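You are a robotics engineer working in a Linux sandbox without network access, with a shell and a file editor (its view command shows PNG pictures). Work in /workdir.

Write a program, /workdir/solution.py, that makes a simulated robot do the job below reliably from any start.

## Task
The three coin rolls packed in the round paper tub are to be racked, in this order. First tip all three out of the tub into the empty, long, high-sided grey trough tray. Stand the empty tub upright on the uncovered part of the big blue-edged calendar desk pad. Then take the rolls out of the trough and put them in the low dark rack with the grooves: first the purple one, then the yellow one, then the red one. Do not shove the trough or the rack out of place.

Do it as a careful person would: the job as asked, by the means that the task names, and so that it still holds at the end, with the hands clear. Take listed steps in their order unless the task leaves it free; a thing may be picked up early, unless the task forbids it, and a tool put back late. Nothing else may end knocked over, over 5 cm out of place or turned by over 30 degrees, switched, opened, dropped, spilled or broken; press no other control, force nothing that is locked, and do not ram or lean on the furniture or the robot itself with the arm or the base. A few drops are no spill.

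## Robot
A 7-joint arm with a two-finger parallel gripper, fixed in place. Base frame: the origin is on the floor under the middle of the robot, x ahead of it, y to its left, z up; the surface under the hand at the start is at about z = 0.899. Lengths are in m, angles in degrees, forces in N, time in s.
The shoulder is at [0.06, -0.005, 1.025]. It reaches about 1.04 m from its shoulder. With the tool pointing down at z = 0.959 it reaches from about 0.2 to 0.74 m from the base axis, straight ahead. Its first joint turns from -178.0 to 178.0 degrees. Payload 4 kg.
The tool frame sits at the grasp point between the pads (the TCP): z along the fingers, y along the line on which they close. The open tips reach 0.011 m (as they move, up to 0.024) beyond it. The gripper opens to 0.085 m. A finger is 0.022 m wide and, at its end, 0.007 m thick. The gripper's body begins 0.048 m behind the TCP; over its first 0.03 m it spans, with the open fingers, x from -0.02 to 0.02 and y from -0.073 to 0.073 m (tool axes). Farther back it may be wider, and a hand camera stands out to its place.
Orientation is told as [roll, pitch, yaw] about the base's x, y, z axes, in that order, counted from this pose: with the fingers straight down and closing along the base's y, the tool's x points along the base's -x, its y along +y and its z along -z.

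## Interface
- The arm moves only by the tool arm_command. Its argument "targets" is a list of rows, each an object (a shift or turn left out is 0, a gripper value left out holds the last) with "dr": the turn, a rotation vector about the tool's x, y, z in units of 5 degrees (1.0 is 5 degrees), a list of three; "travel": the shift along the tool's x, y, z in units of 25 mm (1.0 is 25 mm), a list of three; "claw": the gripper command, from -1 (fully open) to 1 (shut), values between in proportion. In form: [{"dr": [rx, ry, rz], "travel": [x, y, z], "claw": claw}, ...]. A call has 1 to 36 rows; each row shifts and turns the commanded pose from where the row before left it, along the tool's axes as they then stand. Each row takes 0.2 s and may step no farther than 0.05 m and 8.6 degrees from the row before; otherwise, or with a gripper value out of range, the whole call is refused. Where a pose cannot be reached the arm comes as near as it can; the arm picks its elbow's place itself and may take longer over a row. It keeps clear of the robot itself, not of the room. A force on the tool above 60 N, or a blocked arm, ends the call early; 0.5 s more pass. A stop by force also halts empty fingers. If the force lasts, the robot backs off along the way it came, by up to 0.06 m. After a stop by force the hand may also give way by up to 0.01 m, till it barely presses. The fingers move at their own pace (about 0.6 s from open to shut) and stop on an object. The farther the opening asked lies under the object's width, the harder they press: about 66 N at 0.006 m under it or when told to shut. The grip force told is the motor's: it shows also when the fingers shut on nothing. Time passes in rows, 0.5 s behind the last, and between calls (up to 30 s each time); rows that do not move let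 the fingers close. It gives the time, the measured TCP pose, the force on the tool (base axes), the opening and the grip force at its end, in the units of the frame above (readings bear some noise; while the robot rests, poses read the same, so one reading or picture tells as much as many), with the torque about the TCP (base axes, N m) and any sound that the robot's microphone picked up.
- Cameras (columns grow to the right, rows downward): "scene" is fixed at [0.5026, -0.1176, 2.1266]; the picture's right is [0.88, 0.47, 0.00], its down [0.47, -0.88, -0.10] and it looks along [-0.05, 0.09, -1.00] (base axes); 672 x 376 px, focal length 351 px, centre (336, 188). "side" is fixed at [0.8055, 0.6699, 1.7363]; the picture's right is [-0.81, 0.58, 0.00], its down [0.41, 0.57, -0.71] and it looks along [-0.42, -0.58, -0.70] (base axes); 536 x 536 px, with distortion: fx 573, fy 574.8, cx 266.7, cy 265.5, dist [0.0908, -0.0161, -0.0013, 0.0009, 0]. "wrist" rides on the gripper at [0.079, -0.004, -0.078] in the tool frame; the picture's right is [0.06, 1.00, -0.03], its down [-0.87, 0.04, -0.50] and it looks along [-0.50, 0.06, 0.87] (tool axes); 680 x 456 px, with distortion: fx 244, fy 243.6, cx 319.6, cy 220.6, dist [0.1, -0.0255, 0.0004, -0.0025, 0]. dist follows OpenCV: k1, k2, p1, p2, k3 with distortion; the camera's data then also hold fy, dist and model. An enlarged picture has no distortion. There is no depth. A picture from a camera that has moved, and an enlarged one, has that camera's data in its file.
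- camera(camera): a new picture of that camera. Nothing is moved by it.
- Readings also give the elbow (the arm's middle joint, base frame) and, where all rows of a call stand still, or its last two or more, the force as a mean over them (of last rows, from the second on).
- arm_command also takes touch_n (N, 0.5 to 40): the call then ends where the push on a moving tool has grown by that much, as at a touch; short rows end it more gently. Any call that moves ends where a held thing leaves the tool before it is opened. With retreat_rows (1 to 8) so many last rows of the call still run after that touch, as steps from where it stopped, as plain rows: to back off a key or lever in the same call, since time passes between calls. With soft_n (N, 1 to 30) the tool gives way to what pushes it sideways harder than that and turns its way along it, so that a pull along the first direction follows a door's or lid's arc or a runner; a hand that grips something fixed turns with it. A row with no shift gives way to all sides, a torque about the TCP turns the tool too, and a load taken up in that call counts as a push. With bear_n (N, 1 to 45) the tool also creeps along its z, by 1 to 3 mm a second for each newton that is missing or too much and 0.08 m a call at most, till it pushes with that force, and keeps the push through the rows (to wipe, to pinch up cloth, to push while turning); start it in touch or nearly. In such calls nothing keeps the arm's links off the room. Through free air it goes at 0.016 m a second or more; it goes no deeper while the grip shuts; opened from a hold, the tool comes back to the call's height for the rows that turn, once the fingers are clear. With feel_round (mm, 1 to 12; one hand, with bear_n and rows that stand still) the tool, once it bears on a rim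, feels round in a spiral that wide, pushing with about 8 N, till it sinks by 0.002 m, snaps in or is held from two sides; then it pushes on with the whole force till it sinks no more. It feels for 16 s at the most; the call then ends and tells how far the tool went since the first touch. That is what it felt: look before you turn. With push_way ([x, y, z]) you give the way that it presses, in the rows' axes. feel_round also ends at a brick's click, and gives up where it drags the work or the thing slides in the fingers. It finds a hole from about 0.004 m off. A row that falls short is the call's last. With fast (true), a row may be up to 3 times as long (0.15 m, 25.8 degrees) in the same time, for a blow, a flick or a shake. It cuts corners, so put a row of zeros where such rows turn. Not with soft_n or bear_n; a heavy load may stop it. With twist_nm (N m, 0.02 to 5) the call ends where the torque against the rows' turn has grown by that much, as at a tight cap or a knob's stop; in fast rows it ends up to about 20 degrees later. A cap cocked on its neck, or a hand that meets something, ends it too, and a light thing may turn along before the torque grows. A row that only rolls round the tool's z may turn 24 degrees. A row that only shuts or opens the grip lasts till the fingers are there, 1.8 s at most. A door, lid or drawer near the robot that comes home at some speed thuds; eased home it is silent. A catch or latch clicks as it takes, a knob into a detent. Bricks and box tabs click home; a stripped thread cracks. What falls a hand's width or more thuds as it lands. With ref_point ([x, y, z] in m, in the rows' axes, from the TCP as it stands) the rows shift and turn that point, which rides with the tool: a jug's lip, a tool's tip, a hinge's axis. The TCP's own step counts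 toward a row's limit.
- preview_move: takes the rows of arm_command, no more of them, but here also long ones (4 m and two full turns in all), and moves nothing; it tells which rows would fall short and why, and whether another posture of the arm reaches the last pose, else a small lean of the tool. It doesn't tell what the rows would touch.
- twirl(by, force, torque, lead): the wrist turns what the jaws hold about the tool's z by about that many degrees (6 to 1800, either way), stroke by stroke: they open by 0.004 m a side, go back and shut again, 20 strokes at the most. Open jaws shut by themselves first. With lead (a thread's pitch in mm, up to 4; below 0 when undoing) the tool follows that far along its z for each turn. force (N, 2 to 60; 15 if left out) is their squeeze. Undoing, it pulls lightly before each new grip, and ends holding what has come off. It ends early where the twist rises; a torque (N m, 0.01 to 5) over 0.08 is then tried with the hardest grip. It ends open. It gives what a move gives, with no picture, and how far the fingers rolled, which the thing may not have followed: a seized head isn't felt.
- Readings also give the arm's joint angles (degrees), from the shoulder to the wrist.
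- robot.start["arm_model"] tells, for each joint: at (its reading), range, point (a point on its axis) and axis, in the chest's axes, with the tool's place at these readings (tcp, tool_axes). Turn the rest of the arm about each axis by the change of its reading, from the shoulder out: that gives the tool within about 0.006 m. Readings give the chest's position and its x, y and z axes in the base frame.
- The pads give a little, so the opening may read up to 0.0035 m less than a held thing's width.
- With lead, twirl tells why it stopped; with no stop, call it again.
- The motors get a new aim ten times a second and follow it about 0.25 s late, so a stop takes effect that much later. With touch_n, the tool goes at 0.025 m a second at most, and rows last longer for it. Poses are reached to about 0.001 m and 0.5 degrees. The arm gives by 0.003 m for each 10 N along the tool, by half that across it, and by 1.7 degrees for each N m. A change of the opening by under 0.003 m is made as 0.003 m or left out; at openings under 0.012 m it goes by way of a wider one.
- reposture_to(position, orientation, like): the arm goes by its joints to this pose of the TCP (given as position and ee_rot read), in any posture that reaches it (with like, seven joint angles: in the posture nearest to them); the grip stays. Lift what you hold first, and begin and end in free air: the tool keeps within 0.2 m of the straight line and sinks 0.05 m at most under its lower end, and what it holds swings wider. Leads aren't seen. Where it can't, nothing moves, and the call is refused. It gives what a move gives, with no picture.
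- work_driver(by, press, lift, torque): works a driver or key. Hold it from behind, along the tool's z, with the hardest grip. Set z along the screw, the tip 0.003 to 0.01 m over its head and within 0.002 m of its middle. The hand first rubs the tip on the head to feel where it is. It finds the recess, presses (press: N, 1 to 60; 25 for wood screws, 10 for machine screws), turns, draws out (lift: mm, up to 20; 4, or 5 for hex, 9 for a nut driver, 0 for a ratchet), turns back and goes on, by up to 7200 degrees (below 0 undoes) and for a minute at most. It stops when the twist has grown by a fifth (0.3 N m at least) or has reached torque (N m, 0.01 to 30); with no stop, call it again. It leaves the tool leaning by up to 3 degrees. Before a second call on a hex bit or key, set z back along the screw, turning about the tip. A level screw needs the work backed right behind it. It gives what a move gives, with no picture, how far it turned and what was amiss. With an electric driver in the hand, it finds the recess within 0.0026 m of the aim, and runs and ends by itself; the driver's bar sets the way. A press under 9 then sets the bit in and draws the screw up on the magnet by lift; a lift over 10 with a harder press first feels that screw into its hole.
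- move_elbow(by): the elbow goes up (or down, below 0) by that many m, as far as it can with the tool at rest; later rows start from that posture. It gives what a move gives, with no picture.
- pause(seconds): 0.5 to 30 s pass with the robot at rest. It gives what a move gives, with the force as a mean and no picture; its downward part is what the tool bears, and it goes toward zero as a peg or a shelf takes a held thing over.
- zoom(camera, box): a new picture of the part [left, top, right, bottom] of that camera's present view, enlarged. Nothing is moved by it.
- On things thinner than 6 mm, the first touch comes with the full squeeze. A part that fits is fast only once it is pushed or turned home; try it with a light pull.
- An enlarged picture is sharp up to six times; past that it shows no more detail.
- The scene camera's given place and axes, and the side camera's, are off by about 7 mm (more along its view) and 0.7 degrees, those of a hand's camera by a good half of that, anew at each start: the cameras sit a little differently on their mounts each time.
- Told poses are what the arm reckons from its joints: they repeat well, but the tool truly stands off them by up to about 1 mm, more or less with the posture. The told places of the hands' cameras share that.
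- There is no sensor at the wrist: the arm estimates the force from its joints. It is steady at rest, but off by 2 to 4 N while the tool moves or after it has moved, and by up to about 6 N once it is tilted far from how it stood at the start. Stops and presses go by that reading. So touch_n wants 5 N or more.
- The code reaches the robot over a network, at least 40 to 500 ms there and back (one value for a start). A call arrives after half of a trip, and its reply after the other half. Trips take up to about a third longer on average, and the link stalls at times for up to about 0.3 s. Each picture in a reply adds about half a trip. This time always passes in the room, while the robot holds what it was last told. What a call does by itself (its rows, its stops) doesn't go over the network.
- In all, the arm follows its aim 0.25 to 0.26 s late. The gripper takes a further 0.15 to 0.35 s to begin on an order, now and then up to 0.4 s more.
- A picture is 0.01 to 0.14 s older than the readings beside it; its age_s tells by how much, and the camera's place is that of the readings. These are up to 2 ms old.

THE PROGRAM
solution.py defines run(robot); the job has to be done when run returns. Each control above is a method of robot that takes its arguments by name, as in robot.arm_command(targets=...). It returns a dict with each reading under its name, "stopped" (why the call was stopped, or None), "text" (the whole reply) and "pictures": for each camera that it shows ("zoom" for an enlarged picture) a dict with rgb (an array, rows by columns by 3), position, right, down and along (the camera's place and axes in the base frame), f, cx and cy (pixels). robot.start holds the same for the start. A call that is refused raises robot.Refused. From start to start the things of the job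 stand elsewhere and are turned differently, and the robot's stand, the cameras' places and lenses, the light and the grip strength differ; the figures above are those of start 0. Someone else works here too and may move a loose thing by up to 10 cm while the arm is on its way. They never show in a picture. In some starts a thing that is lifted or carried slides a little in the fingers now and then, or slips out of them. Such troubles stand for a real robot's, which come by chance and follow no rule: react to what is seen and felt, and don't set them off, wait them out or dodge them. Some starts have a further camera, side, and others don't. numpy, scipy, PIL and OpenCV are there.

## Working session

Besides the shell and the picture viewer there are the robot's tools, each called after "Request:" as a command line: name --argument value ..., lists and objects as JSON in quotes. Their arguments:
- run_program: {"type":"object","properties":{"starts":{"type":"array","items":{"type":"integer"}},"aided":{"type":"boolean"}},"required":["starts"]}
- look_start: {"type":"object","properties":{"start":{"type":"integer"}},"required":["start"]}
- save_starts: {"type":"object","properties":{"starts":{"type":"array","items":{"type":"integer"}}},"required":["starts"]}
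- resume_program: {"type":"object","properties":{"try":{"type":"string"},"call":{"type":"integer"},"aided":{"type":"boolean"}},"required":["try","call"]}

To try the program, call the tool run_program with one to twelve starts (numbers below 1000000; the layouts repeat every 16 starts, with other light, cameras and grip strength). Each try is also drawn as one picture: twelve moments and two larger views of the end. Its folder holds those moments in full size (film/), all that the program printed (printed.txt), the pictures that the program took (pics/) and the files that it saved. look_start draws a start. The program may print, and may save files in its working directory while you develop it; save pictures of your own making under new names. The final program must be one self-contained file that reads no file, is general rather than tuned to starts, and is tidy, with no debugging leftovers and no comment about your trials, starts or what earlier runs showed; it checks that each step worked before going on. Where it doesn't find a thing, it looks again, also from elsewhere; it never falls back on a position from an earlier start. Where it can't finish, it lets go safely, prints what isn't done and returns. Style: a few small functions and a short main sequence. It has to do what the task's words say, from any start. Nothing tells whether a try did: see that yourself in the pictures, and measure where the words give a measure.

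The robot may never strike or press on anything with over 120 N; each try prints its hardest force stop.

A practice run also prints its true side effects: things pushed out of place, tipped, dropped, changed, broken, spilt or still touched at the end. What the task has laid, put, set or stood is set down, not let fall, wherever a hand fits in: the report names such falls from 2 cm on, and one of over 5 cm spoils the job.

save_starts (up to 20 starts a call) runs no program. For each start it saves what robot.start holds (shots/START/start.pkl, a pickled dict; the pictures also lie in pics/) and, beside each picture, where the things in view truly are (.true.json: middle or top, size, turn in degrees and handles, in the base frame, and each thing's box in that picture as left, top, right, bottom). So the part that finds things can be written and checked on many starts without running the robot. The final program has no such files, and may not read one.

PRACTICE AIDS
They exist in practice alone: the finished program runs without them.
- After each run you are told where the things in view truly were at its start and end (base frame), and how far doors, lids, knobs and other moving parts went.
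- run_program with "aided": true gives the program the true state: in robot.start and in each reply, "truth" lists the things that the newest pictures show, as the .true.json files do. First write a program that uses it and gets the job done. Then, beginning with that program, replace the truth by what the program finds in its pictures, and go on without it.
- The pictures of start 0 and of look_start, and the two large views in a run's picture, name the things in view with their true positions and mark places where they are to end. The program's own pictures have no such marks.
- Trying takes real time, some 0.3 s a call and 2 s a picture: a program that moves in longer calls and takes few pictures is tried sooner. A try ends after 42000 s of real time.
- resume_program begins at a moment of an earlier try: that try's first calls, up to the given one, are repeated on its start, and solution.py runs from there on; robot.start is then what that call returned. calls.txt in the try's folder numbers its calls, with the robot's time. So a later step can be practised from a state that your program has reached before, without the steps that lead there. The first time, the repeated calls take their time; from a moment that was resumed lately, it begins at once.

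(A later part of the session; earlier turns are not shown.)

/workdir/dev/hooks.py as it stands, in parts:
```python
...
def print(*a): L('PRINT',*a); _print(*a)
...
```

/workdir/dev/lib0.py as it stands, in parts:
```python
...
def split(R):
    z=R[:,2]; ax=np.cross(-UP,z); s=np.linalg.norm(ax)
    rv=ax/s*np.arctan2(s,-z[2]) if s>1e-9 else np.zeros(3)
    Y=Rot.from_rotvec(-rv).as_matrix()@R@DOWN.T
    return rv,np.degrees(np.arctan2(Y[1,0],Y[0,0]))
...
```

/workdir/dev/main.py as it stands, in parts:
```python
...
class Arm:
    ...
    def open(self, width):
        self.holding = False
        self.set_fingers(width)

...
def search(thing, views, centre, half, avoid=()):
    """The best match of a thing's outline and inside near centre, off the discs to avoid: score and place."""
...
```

Request:
run_program --starts '[64,45,87,78,58,70,85,60]' --aided true

```text
start 64: the program ran to its end; ended at 108 s after 68 calls; force stops 0; side effects: none; picture: runs/069_start64/film.png
truly, at the start (base frame, m): paper tub middle [0.472, 0.217, 0.934], turned -92.0 degrees; narrow tray middle [0.402, 0.0, 0.924], turned 16.0 degrees; desk pad top [0.463, 0.399, 0.902], turned -88.0 degrees; two euro coin roll middle [0.488, 0.218, 0.916], turned 94.0 degrees; coin roll tray middle [0.441, -0.396, 0.908], turned 87.0 degrees; one euro coin roll middle [0.457, 0.218, 0.915], turned -87.0 degrees; five cent coin roll middle [0.471, 0.217, 0.933], turned -86.0 degrees; player card middle [0.558, 0.021, 0.947], turned -99.0 degrees; zero key middle [0.582, -0.105, 0.919], slid to -0.0 (shut 0.0, open 0.002); comma key middle [0.583, -0.133, 0.919], slid to -0.0 (shut 0.0, open 0.002); equals key middle [0.584, -0.161, 0.919], slid to -0.0 (shut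 0.0, open 0.002); plus key middle [0.585, -0.189, 0.919], slid to -0.0 (shut 0.0, open 0.002); player card middle [0.594, 0.015, 0.947], turned -99.0 degrees; one key middle [0.608, -0.105, 0.919], slid to -0.0 (shut 0.0, open 0.002); two key middle [0.609, -0.133, 0.919], slid to -0.0 (shut 0.0, open 0.002); three key middle [0.61, -0.161, 0.919], slid to -0.0 (shut 0.0, open 0.002)
truly, at the end (base frame, m): paper tub middle [0.48, 0.423, 0.937], turned -126.0 degrees; narrow tray middle [0.403, -0.001, 0.924], turned 16.0 degrees; desk pad top [0.463, 0.399, 0.902], turned -88.0 degrees; two euro coin roll middle [0.388, 0.042, 0.917], turned 17.0 degrees; coin roll tray middle [0.441, -0.396, 0.908], turned 87.0 degrees; one euro coin roll middle [0.426, -0.126, 0.915], turned -164.0 degrees; five cent coin roll middle [0.428, -0.058, 0.914], turned -151.0 degrees; desk pad middle [0.498, 0.575, 0.901], turned -88.0 degrees; mug middle [0.352, 0.66, 0.944], turned 131.0 degrees; tally sheet middle [0.321, 0.666, 0.902], its own corners [[0.265, 0.737, 0.902], [0.272, 0.589, 0.902], [0.377, 0.594, 0.902], [0.369, 0.742, 0.902]], 100% lying open; flat file middle [0.578, 0.66, 0.906], turned -91.0 degrees; cash form middle [0.58, 0.672, 0.907], its own corners [[0.434, 0.78, 0.908], [0.429, 0.57, 0.907], [0.726, 0.564, 0.907], [0.73, 0.773, 0.908]], 100% lying open; pay out key middle [0.603, 0.169, 0.933], slid to -0.0 (shut 0.0, open 0.002); plus five key middle [0.641, 0.17, 0.933], slid to -0.0 (shut 0.0, open 0.002); ok key middle [0.604, 0.117, 0.933], slid to -0.0 (shut 0.0, open 0.002); plus ten key middle [0.642, 0.118, 0.933], slid to -0.0 (shut 0.0, open 0.002)
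truly, parts that move: zero key slides from 0 (shut) to 2 (open) mm: -0 at the start, -0 to -0 on the way, -0 at the end; comma key slides from 0 (shut) to 2 (open) mm: -0 at the start, -0 to -0 on the way, -0 at the end; equals key slides from 0 (shut) to 2 (open) mm: -0 at the start, -0 to -0 on the way, -0 at the end; plus key slides from 0 (shut) to 2 (open) mm: -0 at the start, -0 to -0 on the way, -0 at the end; one key slides from 0 (shut) to 2 (open) mm: -0 at the start, -0 to -0 on the way, -0 at the end; two key slides from 0 (shut) to 2 (open) mm: -0 at the start, -0 to -0 on the way, -0 at the end; three key slides from 0 (shut) to 2 (open) mm: -0 at the start, -0 to -0 on the way, -0 at the end; pay out key slides from 0 (shut) to 2 (open) mm: -0 at the start, -0 to -0 on the way, -0 at the end

start 45: the program ran to its end; ended at 129 s after 71 calls; force stops 0; side effects: none; picture: runs/069_start45/film.png
truly, at the start (base frame, m): paper tub middle [0.447, 0.193, 0.931], turned -99.0 degrees; narrow tray middle [0.439, -0.038, 0.921], turned 1.0 degrees; desk pad top [0.442, 0.385, 0.899], turned -87.0 degrees; two euro coin roll middle [0.464, 0.191, 0.913], turned 81.0 degrees; coin roll tray middle [0.444, -0.43, 0.905], turned 80.0 degrees; one euro coin roll middle [0.43, 0.196, 0.912], turned 77.0 degrees; five cent coin roll middle [0.445, 0.194, 0.928], turned -100.0 degrees; player card middle [0.581, -0.009, 0.944], turned -87.0 degrees; ok key middle [0.591, 0.108, 0.93], slid to -0.0 (shut 0.0, open 0.002); player card middle [0.617, -0.007, 0.944], turned -87.0 degrees; pay out key middle [0.588, 0.16, 0.93], slid to -0.0 (shut 0.0, open 0.002); plus ten key middle [0.629, 0.11, 0.93], slid to -0.0 (shut 0.0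, open 0.002); plus five key middle [0.626, 0.162, 0.93], slid to -0.0 (shut 0.0, open 0.002); player card middle [0.653, -0.005, 0.944], turned -87.0 degrees; zero key middle [0.576, -0.116, 0.916], slid to -0.0 (shut 0.0, open 0.002); one key middle [0.601, -0.114, 0.916], slid to -0.0 (shut 0.0, open 0.002)
truly, at the end (base frame, m): paper tub middle [0.429, 0.395, 0.934], turned -109.0 degrees; narrow tray middle [0.439, -0.039, 0.921], turned 0.0 degrees; desk pad top [0.442, 0.385, 0.899], turned -87.0 degrees; two euro coin roll middle [0.409, -0.121, 0.913], turned -10.0 degrees; coin roll tray middle [0.444, -0.43, 0.905], turned 80.0 degrees; one euro coin roll middle [0.409, -0.146, 0.912], turned -10.0 degrees; five cent coin roll middle [0.408, -0.169, 0.911], turned 170.0 degrees; desk pad middle [0.472, 0.562, 0.898], turned -87.0 degrees; mug middle [0.323, 0.643, 0.941], turned 132.0 degrees; tally sheet middle [0.292, 0.648, 0.9], its own corners [[0.234, 0.718, 0.9], [0.245, 0.57, 0.9], [0.35, 0.578, 0.9], [0.339, 0.726, 0.9]], 100% lying open; pay out key middle [0.588, 0.16, 0.93], slid to -0.0 (shut 0.0, open 0.002); plus five key middle [0.626, 0.162, 0.93], slid to -0.0 (shut 0.0, open 0.002); flat file middle [0.549, 0.65, 0.903], turned -90.0 degrees; cash form middle [0.551, 0.661, 0.905], its own corners [[0.402, 0.766, 0.905], [0.403, 0.556, 0.905], [0.7, 0.557, 0.904], [0.699, 0.767, 0.905]], 100% lying open; ok key middle [0.591, 0.108, 0.93], slid to -0.0 (shut 0.0, open 0.002); plus ten key middle [0.629, 0.11, 0.93], slid to -0.0 (shut 0.0, open 0.002)
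truly, parts that move: ok key slides from 0 (shut) to 2 (open) mm: -0 at the start, -0 to -0 on the way, -0 at the end; pay out key slides from 0 (shut) to 2 (open) mm: -0 at the start, -0 to -0 on the way, -0 at the end; plus ten key slides from 0 (shut) to 2 (open) mm: -0 at the start, -0 to -0 on the way, -0 at the end; plus five key slides from 0 (shut) to 2 (open) mm: -0 at the start, -0 to -0 on the way, -0 at the end; zero key slides from 0 (shut) to 2 (open) mm: -0 at the start, -0 to -0 on the way, -0 at the end; one key slides from 0 (shut) to 2 (open) mm: -0 at the start, -0 to -0 on the way, -0 at the end; comma key slides from 0 (shut) to 2 (open) mm: -0 at the start, -0 to -0 on the way, -0 at the end; equals key slides from 0 (shut) to 2 (open) mm: -0 at the start, -0 to -0 on the way, -0 at the end

start 87: the program ran to its end; ended at 110 s after 68 calls; force stops 0; side effects: none; picture: runs/069_start87/film.png
truly, at the start (base frame, m): paper tub middle [0.477, 0.179, 0.929], turned -84.0 degrees; narrow tray middle [0.393, -0.056, 0.919], turned 8.0 degrees; desk pad top [0.452, 0.367, 0.898], turned -83.0 degrees; two euro coin roll middle [0.491, 0.181, 0.911], turned 95.0 degrees; coin roll tray middle [0.511, -0.576, 0.904], turned -85.0 degrees; one euro coin roll middle [0.461, 0.176, 0.91], turned 95.0 degrees; five cent coin roll middle [0.474, 0.179, 0.929], turned -85.0 degrees; player card middle [0.57, -0.027, 0.942], turned -77.0 degrees; player card middle [0.605, -0.019, 0.942], turned -77.0 degrees; player card middle [0.64, -0.011, 0.942], turned -77.0 degrees; ok key middle [0.615, 0.098, 0.928], slid to -0.0 (shut 0.0, open 0.002); zero key middle [0.589, -0.126, 0.914], slid to -0.0 (shut 0.0, open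 0.002); pay out key middle [0.609, 0.15, 0.928], slid to -0.0 (shut 0.0, open 0.002); card rack middle [0.638, -0.011, 0.908], turned -77.0 degrees; comma key middle [0.594, -0.154, 0.914], slid to -0.0 (shut 0.0, open 0.002); player card middle [0.675, -0.003, 0.942], turned -77.0 degrees
truly, at the end (base frame, m): paper tub middle [0.472, 0.394, 0.932], turned -123.0 degrees; narrow tray middle [0.393, -0.056, 0.919], turned 8.0 degrees; desk pad top [0.452, 0.367, 0.898], turned -83.0 degrees; two euro coin roll middle [0.405, -0.141, 0.912], turned 7.0 degrees; coin roll tray middle [0.511, -0.576, 0.904], turned -85.0 degrees; one euro coin roll middle [0.416, -0.165, 0.911], turned 7.0 degrees; five cent coin roll middle [0.408, -0.191, 0.909], turned -173.0 degrees; desk pad middle [0.472, 0.546, 0.896], turned -83.0 degrees; mug middle [0.319, 0.618, 0.939], turned 136.0 degrees; tally sheet middle [0.287, 0.621, 0.898], its own corners [[0.226, 0.688, 0.898], [0.245, 0.541, 0.898], [0.349, 0.555, 0.898], [0.33, 0.702, 0.898]], 100% lying open; flat file middle [0.544, 0.637, 0.902], turned -87.0 degrees; cash form middle [0.545, 0.649, 0.903], its own corners [[0.39, 0.745, 0.903], [0.403, 0.535, 0.903], [0.699, 0.553, 0.903], [0.687, 0.763, 0.903]], 100% lying open; pay out key middle [0.609, 0.15, 0.928], slid to -0.0 (shut 0.0, open 0.002); plus five key middle [0.647, 0.154, 0.928], slid to -0.0 (shut 0.0, open 0.002); ok key middle [0.615, 0.098, 0.928], slid to -0.0 (shut 0.0, open 0.002); plus ten key middle [0.653, 0.103, 0.928], slid to -0.0 (shut 0.0, open 0.002)
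truly, parts that move: ok key slides from 0 (shut) to 2 (open) mm: -0 at the start, -0 to -0 on the way, -0 at the end; zero key slides from 0 (shut) to 2 (open) mm: -0 at the start, -0 to -0 on the way, -0 at the end; pay out key slides from 0 (shut) to 2 (open) mm: -0 at the start, -0 to -0 on the way, -0 at the end; comma key slides from 0 (shut) to 2 (open) mm: -0 at the start, -0 to -0 on the way, -0 at the end; plus five key slides from 0 (shut) to 2 (open) mm: -0 at the start, -0 to -0 on the way, -0 at the end; plus ten key slides from 0 (shut) to 2 (open) mm: -0 at the start, -0 to -0 on the way, -0 at the end; one key slides from 0 (shut) to 2 (open) mm: -0 at the start, -0 to -0 on the way, -0 at the end; equals key slides from 0 (shut) to 2 (open) mm: -0 at the start, -0 to -0 on the way, -0 at the end

start 78: the program ran to its end; ended at 248 s after 178 calls; force stops 0; side effects: none; picture: runs/069_start78/film.png
truly, at the start (base frame, m): paper tub middle [0.499, 0.083, 0.934], turned -85.0 degrees; narrow tray middle [0.394, -0.066, 0.924], turned 65.0 degrees; desk pad top [0.506, 0.265, 0.902], turned -96.0 degrees; two euro coin roll middle [0.513, 0.084, 0.916], turned 95.0 degrees; coin roll tray middle [0.321, -0.401, 0.908], turned 91.0 degrees; one euro coin roll middle [0.485, 0.081, 0.915], turned 95.0 degrees; five cent coin roll middle [0.497, 0.082, 0.934], turned -85.0 degrees; ok key middle [0.609, -0.033, 0.933], slid to -0.0 (shut 0.0, open 0.002); pay out key middle [0.614, 0.018, 0.933], slid to -0.0 (shut 0.0, open 0.002); player card middle [0.588, -0.158, 0.947], turned -93.0 degrees; plus ten key middle [0.646, -0.037, 0.933], slid to -0.0 (shut 0.0, open 0.002); plus five key middle [0.652, 0.015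, 0.933], slid to -0.0 (shut 0.0, open 0.002); player card middle [0.624, -0.16, 0.947], turned -93.0 degrees; player card middle [0.66, -0.162, 0.947], turned -93.0 degrees; card terminal middle [0.679, -0.014, 0.927], turned -96.0 degrees; zero key middle [0.557, -0.251, 0.919], slid to -0.0 (shut 0.0, open 0.002)
truly, at the end (base frame, m): paper tub middle [0.52, 0.29, 0.937], turned -175.0 degrees; narrow tray middle [0.392, -0.072, 0.924], turned 65.0 degrees; desk pad top [0.506, 0.265, 0.902], turned -96.0 degrees; two euro coin roll middle [0.422, -0.03, 0.917], turned -25.0 degrees; coin roll tray middle [0.321, -0.401, 0.908], turned 91.0 degrees; one euro coin roll middle [0.363, -0.096, 0.915], turned -26.0 degrees; five cent coin roll middle [0.373, -0.126, 0.914], turned 155.0 degrees; desk pad middle [0.564, 0.435, 0.901], turned -96.0 degrees; mug middle [0.43, 0.538, 0.944], turned 123.0 degrees; tally sheet middle [0.4, 0.548, 0.903], its own corners [[0.354, 0.626, 0.903], [0.341, 0.478, 0.903], [0.446, 0.47, 0.903], [0.458, 0.617, 0.903]], 100% lying open; flat file middle [0.654, 0.509, 0.906], turned -99.0 degrees; cash form middle [0.657, 0.52, 0.908], its own corners [[0.527, 0.646, 0.908], [0.494, 0.439, 0.908], [0.788, 0.393, 0.907], [0.82, 0.6, 0.908]], 100% lying open; pay out key middle [0.614, 0.018, 0.933], slid to -0.0 (shut 0.0, open 0.002); plus five key middle [0.652, 0.015, 0.933], slid to -0.0 (shut 0.0, open 0.002); ok key middle [0.609, -0.033, 0.933], slid to -0.0 (shut 0.0, open 0.002); instruction note middle [0.418, 0.678, 0.903], its own corners [[0.362, 0.728, 0.903], [0.353, 0.639, 0.903], [0.475, 0.627, 0.903], [0.484, 0.716, 0.903]], 100% lying open
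truly, parts that move: ok key slides from 0 (shut) to 2 (open) mm: -0 at the start, -0 to -0 on the way, -0 at the end; pay out key slides from 0 (shut) to 2 (open) mm: -0 at the start, -0 to -0 on the way, -0 at the end; plus ten key slides from 0 (shut) to 2 (open) mm: -0 at the start, -0 to -0 on the way, -0 at the end; plus five key slides from 0 (shut) to 2 (open) mm: -0 at the start, -0 to -0 on the way, -0 at the end; zero key slides from 0 (shut) to 2 (open) mm: -0 at the start, -0 to -0 on the way, -0 at the end; comma key slides from 0 (shut) to 2 (open) mm: -0 at the start, -0 to -0 on the way, -0 at the end; one key slides from 0 (shut) to 2 (open) mm: -0 at the start, -0 to -0 on the way, -0 at the end; equals key slides from 0 (shut) to 2 (open) mm: -0 at the start, -0 to -0 on the way, -0 at the end
What the hand held slipped out at 61 s.
What the hand held slipped out at 92 s.
What the hand held slipped out at 134 s.
What the hand held slipped out at 205 s.

start 58: the program ran to its end; ended at 145 s after 71 calls; force stops 0; side effects: none; picture: runs/069_start58/film.png
truly, at the start (base frame, m): paper tub middle [0.452, 0.166, 0.943], turned -73.0 degrees; narrow tray middle [0.393, -0.018, 0.933], turned 100.0 degrees; desk pad top [0.446, 0.344, 0.912], turned -85.0 degrees; two euro coin roll middle [0.465, 0.17, 0.925], turned 107.0 degrees; coin roll tray middle [0.486, -0.384, 0.918], turned -81.0 degrees; one euro coin roll middle [0.439, 0.162, 0.924], turned 107.0 degrees; five cent coin roll middle [0.45, 0.165, 0.944], turned -73.0 degrees; player card middle [0.598, -0.045, 0.956], turned -85.0 degrees; zero key middle [0.605, -0.149, 0.928], slid to -0.0 (shut 0.0, open 0.002); comma key middle [0.609, -0.177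, 0.928], slid to -0.0 (shut 0.0, open 0.002); equals key middle [0.612, -0.204, 0.928], slid to -0.0 (shut 0.0, open 0.002); plus key middle [0.615, -0.232, 0.928], slid to -0.0 (shut 0.0, open 0.002); one key middle [0.631, -0.146, 0.928], slid to -0.0 (shut 0.0, open 0.002); two key middle [0.635, -0.174, 0.928], slid to -0.0 (shut 0.0, open 0.002); player card middle [0.634, -0.042, 0.956], turned -85.0 degrees; three key middle [0.638, -0.201, 0.928], slid to -0.0 (shut 0.0, open 0.002)
truly, at the end (base frame, m): paper tub middle [0.463, 0.365, 0.946], turned -127.0 degrees; narrow tray middle [0.393, -0.021, 0.933], turned 100.0 degrees; desk pad top [0.446, 0.344, 0.912], turned -85.0 degrees; two euro coin roll middle [0.385, 0.033, 0.926], turned 10.0 degrees; coin roll tray middle [0.486, -0.384, 0.918], turned -81.0 degrees; one euro coin roll middle [0.401, -0.077, 0.924], turned 10.0 degrees; five cent coin roll middle [0.398, -0.049, 0.924], turned -170.0 degrees; desk pad middle [0.47, 0.522, 0.91], turned -85.0 degrees; mug middle [0.318, 0.598, 0.953], turned 134.0 degrees; tally sheet middle [0.286, 0.601, 0.912], its own corners [[0.226, 0.669, 0.912], [0.242, 0.522, 0.912], [0.347, 0.533, 0.912], [0.33, 0.681, 0.912]], 100% lying open; flat file middle [0.544, 0.612, 0.916], turned -88.0 degrees; cash form middle [0.545, 0.624, 0.917], its own corners [[0.392, 0.723, 0.917], [0.4, 0.513, 0.917], [0.697, 0.525, 0.917], [0.689, 0.734, 0.917]], 100% lying open; pay out key middle [0.599, 0.123, 0.942], slid to -0.0 (shut 0.0, open 0.002); plus five key middle [0.637, 0.127, 0.942], slid to -0.0 (shut 0.0, open 0.002); ok key middle [0.604, 0.072, 0.942], slid to -0.0 (shut 0.0, open 0.002); plus ten key middle [0.642, 0.075, 0.942], slid to -0.0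 (shut 0.0, open 0.002)
truly, parts that move: zero key slides from 0 (shut) to 2 (open) mm: -0 at the start, -0 to -0 on the way, -0 at the end; comma key slides from 0 (shut) to 2 (open) mm: -0 at the start, -0 to -0 on the way, -0 at the end; equals key slides from 0 (shut) to 2 (open) mm: -0 at the start, -0 to -0 on the way, -0 at the end; plus key slides from 0 (shut) to 2 (open) mm: -0 at the start, -0 to -0 on the way, -0 at the end; one key slides from 0 (shut) to 2 (open) mm: -0 at the start, -0 to -0 on the way, -0 at the end; two key slides from 0 (shut) to 2 (open) mm: -0 at the start, -0 to -0 on the way, -0 at the end; three key slides from 0 (shut) to 2 (open) mm: -0 at the start, -0 to -0 on the way, -0 at the end; pay out key slides from 0 (shut) to 2 (open) mm: -0 at the start, -0 to -0 on the way, -0 at the end

start 70: the program ran to its end; ended at 121 s after 68 calls; force stops 0; side effects: none; picture: runs/069_start70/film.png
truly, at the start (base frame, m): paper tub middle [0.524, 0.119, 0.935], turned -86.0 degrees; narrow tray middle [0.345, -0.193, 0.925], turned -16.0 degrees; desk pad top [0.54, 0.303, 0.903], turned -97.0 degrees; two euro coin roll middle [0.538, 0.12, 0.917], turned 94.0 degrees; coin roll tray middle [0.382, -0.561, 0.909], turned 98.0 degrees; one euro coin roll middle [0.511, 0.118, 0.916], turned 94.0 degrees; five cent coin roll middle [0.522, 0.119, 0.935], turned -86.0 degrees; player card middle [0.605, -0.11, 0.948], turned -97.0 degrees; zero key middle [0.561, -0.21, 0.92], slid to -0.0 (shut 0.0, open 0.002); player card middle [0.641, -0.115, 0.948], turned -97.0 degrees; comma key middle [0.558, -0.238, 0.92], slid to -0.0 (shut 0.0, open 0.002); ok key middle [0.636, 0.003, 0.934],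 slid to -0.0 (shut 0.0, open 0.002); one key middle [0.587, -0.213, 0.92], slid to -0.0 (shut 0.0, open 0.002); equals key middle [0.556, -0.266, 0.92], slid to -0.0 (shut 0.0, open 0.002); two key middle [0.584, -0.241, 0.92], slid to -0.0 (shut 0.0, open 0.002); pay out key middle [0.643, 0.055, 0.934], slid to -0.0 (shut 0.0, open 0.002)
truly, at the end (base frame, m): paper tub middle [0.551, 0.327, 0.938], turned -132.0 degrees; narrow tray middle [0.345, -0.193, 0.925], turned -16.0 degrees; desk pad top [0.54, 0.303, 0.903], turned -97.0 degrees; two euro coin roll middle [0.329, -0.257, 0.918], turned -17.0 degrees; coin roll tray middle [0.382, -0.561, 0.909], turned 98.0 degrees; one euro coin roll middle [0.32, -0.283, 0.917], turned -17.0 degrees; five cent coin roll middle [0.31, -0.311, 0.916], turned 163.0 degrees; desk pad middle [0.601, 0.472, 0.902], turned -97.0 degrees; mug middle [0.469, 0.578, 0.945], turned 122.0 degrees; tally sheet middle [0.439, 0.588, 0.904], its own corners [[0.395, 0.667, 0.904], [0.379, 0.52, 0.904], [0.484, 0.509, 0.904], [0.499, 0.656, 0.904]], 100% lying open; flat file middle [0.693, 0.544, 0.907], turned -100.0 degrees; cash form middle [0.696, 0.555, 0.909], its own corners [[0.568, 0.684, 0.909], [0.532, 0.477, 0.909], [0.824, 0.426, 0.909], [0.861, 0.632, 0.909]], 100% lying open; pay out key middle [0.643, 0.055, 0.934], slid to -0.0 (shut 0.0, open 0.002); plus five key middle [0.68, 0.05, 0.934], slid to -0.0 (shut 0.0, open 0.002); ok key middle [0.636, 0.003, 0.934], slid to -0.0 (shut 0.0, open 0.002); plus ten key middle [0.674, -0.002, 0.934], slid to -0.0 (shut 0.0, open 0.002)
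truly, parts that move: zero key slides from 0 (shut) to 2 (open) mm: -0 at the start, -0 to -0 on the way, -0 at the end; comma key slides from 0 (shut) to 2 (open) mm: -0 at the start, -0 to -0 on the way, -0 at the end; ok key slides from 0 (shut) to 2 (open) mm: -0 at the start, -0 to -0 on the way, -0 at the end; one key slides from 0 (shut) to 2 (open) mm: -0 at the start, -0 to -0 on the way, -0 at the end; equals key slides from 0 (shut) to 2 (open) mm: -0 at the start, -0 to -0 on the way, -0 at the end; two key slides from 0 (shut) to 2 (open) mm: -0 at the start, -0 to -0 on the way, -0 at the end; pay out key slides from 0 (shut) to 2 (open) mm: -0 at the start, -0 to -0 on the way, -0 at the end; plus five key slides from 0 (shut) to 2 (open) mm: -0 at the start, -0 to -0 on the way, -0 at the end

start 85: the program ran to its end; ended at 159 s after 99 calls; force stops 0; side effects: none; picture: runs/069_start85/film.png
truly, at the start (base frame, m): paper tub middle [0.499, 0.175, 0.93], turned -83.0 degrees; narrow tray middle [0.398, -0.088, 0.92], turned -177.0 degrees; desk pad top [0.501, 0.358, 0.898], turned -93.0 degrees; two euro coin roll middle [0.513, 0.173, 0.912], turned 95.0 degrees; coin roll tray middle [0.405, -0.419, 0.904], turned -102.0 degrees; one euro coin roll middle [0.486, 0.173, 0.911], turned 97.0 degrees; five cent coin roll middle [0.495, 0.177, 0.932], turned 90.0 degrees; mug middle [0.412, 0.628, 0.94], turned 126.0 degrees; desk pad middle [0.551, 0.531, 0.897], turned -93.0 degrees; pay out key middle [0.62, 0.117, 0.929], slid to -0.0 (shut 0.0, open 0.002); tally sheet middle [0.381, 0.636, 0.899], its own corners [[0.331, 0.712, 0.899], [0.326, 0.564, 0.899], [0.431, 0.56, 0.899], [0.436, 0.708, 0.899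]], 100% lying open
truly, at the end (base frame, m): paper tub middle [0.531, 0.389, 0.933], turned -116.0 degrees; narrow tray middle [0.399, -0.091, 0.92], turned -177.0 degrees; desk pad top [0.501, 0.358, 0.898], turned -93.0 degrees; two euro coin roll middle [0.402, -0.075, 0.913], turned 2.0 degrees; coin roll tray middle [0.405, -0.419, 0.904], turned -102.0 degrees; one euro coin roll middle [0.391, -0.226, 0.911], turned 4.0 degrees; five cent coin roll middle [0.417, -0.199, 0.911], turned 5.0 degrees; desk pad middle [0.551, 0.531, 0.897], turned -93.0 degrees; mug middle [0.412, 0.628, 0.94], turned 126.0 degrees; tally sheet middle [0.381, 0.636, 0.899], its own corners [[0.331, 0.712, 0.899], [0.326, 0.564, 0.899], [0.431, 0.56, 0.899], [0.436, 0.708, 0.899]], 100% lying open; flat file middle [0.637, 0.609, 0.902], turned -96.0 degrees; cash form middle [0.64, 0.62, 0.904], its own corners [[0.503, 0.741, 0.904], [0.481, 0.532, 0.904], [0.776, 0.5, 0.904], [0.799, 0.708, 0.904]], 100% lying open; pay out key middle [0.62, 0.117, 0.929], slid to -0.0 (shut 0.0, open 0.002); plus five key middle [0.658, 0.115, 0.929], slid to -0.0 (shut 0.0, open 0.002); ok key middle [0.617, 0.065, 0.929], slid to -0.0 (shut 0.0, open 0.002); plus ten key middle [0.655, 0.063, 0.929], slid to -0.0 (shut 0.0, open 0.002)
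truly, parts that move: pay out key slides from 0 (shut) to 2 (open) mm: -0 at the start, -0 to -0 on the way, -0 at the end; plus five key slides from 0 (shut) to 2 (open) mm: -0 at the start, -0 to -0 on the way, -0 at the end; ok key slides from 0 (shut) to 2 (open) mm: -0 at the start, -0 to -0 on the way, -0 at the end; plus ten key slides from 0 (shut) to 2 (open) mm: -0 at the start, -0 to -0 on the way, -0 at the end; zero key slides from 0 (shut) to 2 (open) mm: -0 at the start, -0 to -0 on the way, -0 at the end; comma key slides from 0 (shut) to 2 (open) mm: -0 at the start, -0 to -0 on the way, -0 at the end; equals key slides from 0 (shut) to 2 (open) mm: -0 at the start, -0 to -0 on the way, -0 at the end; one key slides from 0 (shut) to 2 (open) mm: -0 at the start, -0 to -0 on the way, -0 at the end
The tub seems to have slid in the fingers.

start 60: the program ran to its end; ended at 123 s after 68 calls; force stops 0; side effects: none; picture: runs/069_start60/film.png
truly, at the start (base frame, m): paper tub middle [0.495, 0.183, 0.935], turned -68.0 degrees; narrow tray middle [0.42, -0.083, 0.925], turned 91.0 degrees; desk pad top [0.482, 0.368, 0.903], turned -86.0 degrees; two euro coin roll middle [0.508, 0.189, 0.917], turned 112.0 degrees; coin roll tray middle [0.503, -0.555, 0.909], turned -75.0 degrees; one euro coin roll middle [0.479, 0.176, 0.916], turned 108.0 degrees; five cent coin roll middle [0.492, 0.173, 0.937], turned 129.0 degrees
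truly, at the end (base frame, m): paper tub middle [0.486, 0.39, 0.938], turned -132.0 degrees; narrow tray middle [0.42, -0.086, 0.925], turned 91.0 degrees; desk pad top [0.482, 0.368, 0.903], turned -86.0 degrees; two euro coin roll middle [0.416, -0.118, 0.917], turned -3.0 degrees; coin roll tray middle [0.503, -0.555, 0.909], turned -75.0 degrees; one euro coin roll middle [0.431, -0.031, 0.916], turned 1.0 degrees; five cent coin roll middle [0.42, -0.144, 0.915], turned 1.0 degrees; desk pad middle [0.511, 0.545, 0.902], turned -86.0 degrees; mug middle [0.362, 0.625, 0.945], turned 133.0 degrees; tally sheet middle [0.33, 0.63, 0.903], its own corners [[0.272, 0.699, 0.903], [0.284, 0.551, 0.903], [0.389, 0.56, 0.903], [0.376, 0.708, 0.903]], 100% lying open; flat file middle [0.588, 0.633, 0.907], turned -89.0 degrees; cash form middle [0.589, 0.645, 0.908], its own corners [[0.439, 0.748, 0.909], [0.442, 0.538, 0.908], [0.739, 0.541, 0.908], [0.736, 0.751, 0.909]], 100% lying open; pay out key middle [0.629, 0.143, 0.934], slid to -0.0 (shut 0.0, open 0.002); plus five key middle [0.667, 0.146, 0.934], slid to -0.0 (shut 0.0, open 0.002); ok key middle [0.633, 0.091, 0.933], slid to -0.0 (shut 0.0, open 0.002); plus ten key middle [0.671, 0.094, 0.933], slid to -0.0 (shut 0.0, open 0.002)
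truly, parts that move: pay out key slides from 0 (shut) to 2 (open) mm: -0 at the start, -0 to -0 on the way, -0 at the end; plus five key slides from 0 (shut) to 2 (open) mm: -0 at the start, -0 to -0 on the way, -0 at the end; ok key slides from 0 (shut) to 2 (open) mm: -0 at the start, -0 to -0 on the way, -0 at the end; plus ten key slides from 0 (shut) to 2 (open) mm: -0 at the start, -0 to -0 on the way, -0 at the end; zero key slides from 0 (shut) to 2 (open) mm: -0 at the start, -0 to -0 on the way, -0 at the end; comma key slides from 0 (shut) to 2 (open) mm: -0 at the start, -0 to -0 on the way, -0 at the end; one key slides from 0 (shut) to 2 (open) mm: -0 at the start, -0 to -0 on the way, -0 at the end; equals key slides from 0 (shut) to 2 (open) mm: -0 at the start, -0 to -0 on the way, -0 at the end
```

```bash
cd /workdir && cp dev/main.py solution.py; python dev/sm.py 069 | grep -v "moved \(purple\|yellow\|red\)"| cut -c1-170; python - <<'E'
import glob,re,numpy as np
for d in sorted(glob.glob('runs/069*')):
    L=open(d+'/log.txt').read().split('\n')
    Q=np.array([eval(re.search(r' q (\[[^\]]*\])',L[i+1])[1]) for i,l in enumerate(L) if 'tub in hand' in l])
    print(d[-3:],'q2',*Q[:,1],'| q4',Q[:,3].max(),'q6',abs(Q[:,5]).max(),'q7',abs(Q[:,6]).max())
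E
```

```text
== 069_start45
128.6 real 141 grip 26 tilts 0 15 14 81 98 113 13 12 12 11 refused 1 previews 1 {'trough': (1.8, 1.0), 'tub': (0.6, 0.86)}
== 069_start58
144.3 real 148 grip 82 tilts 1 1 1 80 98 113 2 2 2 2 refused 1 previews 1 {'trough': (0.5, 1.0), 'tub': (0.9, 0.99)}
== 069_start60
122.9 real 132 grip 78 tilts 1 1 1 80 98 113 8 8 8 8 refused 0 previews 1 {'trough': (0.4, 1.0), 'tub': (1.4, 1.0)}
== 069_start64
107.6 real 120 grip 30 tilts 0 0 3 79 97 113 4 4 4 4 refused 0 previews 1 {'trough': (0.6, 1.0), 'tub': (2.4, 1.0)}
== 069_start70
120.8 real 133 grip 58 tilts 0 1 0 81 98 114 1 4 4 4 refused 0 previews 1 {'trough': (1.2, 0.99), 'tub': (0.8, 1.0)}
== 069_start78
 61.4     moved tub [0.498, 0.088, 0.934] -> [0.492, 0.09, 0.934] yaw -79.0 tilt 0
 61.4   #46 arm_co 20 [0.4519, 0.0935, 1.0192] w 0.0 g 45 F [1.0, -0.7, -1.7] STOP stopped in row 7: the held thing left the tool; the commanded pose is now the measured 
 61.4 PRINT What the hand held slipped out at 61 s.
 91.5     moved tub [0.496, 0.089, 0.989] -> [0.481, 0.093, 0.934] yaw 169.0 tilt 0
 91.5   #73 arm_co 8 [0.4654, 0.0943, 1.0636] w 0.0 g 44 F [1.1, 1.3, -1.3] STOP stopped in row 5: the held thing left the tool; the commanded pose is now the measured on
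 91.5 PRINT What the hand held slipped out at 92 s.
133.8     moved tub [0.485, 0.092, 0.934] -> [0.486, 0.1, 0.936] yaw 175.0 tilt 2
133.8   #104 arm_co 5 [0.4926, 0.1401, 1.0188] w 0.0 g 44 F [-0.2, 0.3, -1.3] STOP stopped in row 5: the held thing left the tool; the commanded pose is now the measured 
133.8 PRINT What the hand held slipped out at 134 s.
196.8     moved trough [0.394, -0.067, 0.924] -> [0.392, -0.072, 0.924] yaw 65.0 tilt 0
204.7     moved tub [0.41, -0.017, 1.029] -> [0.535, 0.292, 0.937] yaw -137.0 tilt 0
204.7   #140 arm_co 10 [0.4864, 0.3265, 1.0216] w 0.0 g 44 F [0.1, 0.1, -1.8] STOP stopped in row 10: the held thing left the tool; the commanded pose is now the measured
204.7 PRINT What the hand held slipped out at 205 s.
247.6 real 237 grip 54 tilts 0 0 0 0 0 2 2 81 98 114 8 2 2 1 1 1 refused 2 previews 2 {'trough': (1.3, 1.0), 'tub': (1.3, 1.0)}
== 069_start85
 71.5 PRINT The tub seems to have slid in the fingers.
 71.5 NUDGED? sagging
158.7 real 169 grip 33 tilts 0 24 24 23 23 0 0 1 80 97 113 3 4 4 5 refused 0 previews 3 {'trough': (0.7, 0.91), 'tub': (1.3, 1.0)}
== 069_start87
109.8 real 126 grip 28 tilts 0 1 1 80 98 113 3 2 2 2 refused 0 previews 1 {'trough': (1.0, 0.93), 'tub': (0.7, 0.9)}
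t45 q2 8 11 -8 -72 -88 -97 -8 11 11 15 | q4 131 q6 48 q7 116
t58 q2 17 6 -19 -47 -62 -67 -20 15 15 19 | q4 126 q6 68 q7 131
t60 q2 30 13 -18 -84 -98 -104 -18 15 15 19 | q4 126 q6 72 q7 134
t64 q2 16 8 -20 -84 -96 -102 -19 18 18 22 | q4 128 q6 49 q7 117
t70 q2 22 18 -25 -97 -110 -114 -24 18 18 22 | q4 128 q6 57 q7 122
t78 q2 17 18 14 16 15 14 -5 -39 -58 -64 -5 21 17 13 13 18 | q4 131 q6 68 q7 124
t85 q2 18 13 13 13 13 14 10 -18 -79 -92 -98 -18 21 21 25 | q4 128 q6 59 q7 120
t87 q2 17 9 -20 -81 -94 -99 -20 16 16 20 | q4 129 q6 52 q7 123
```

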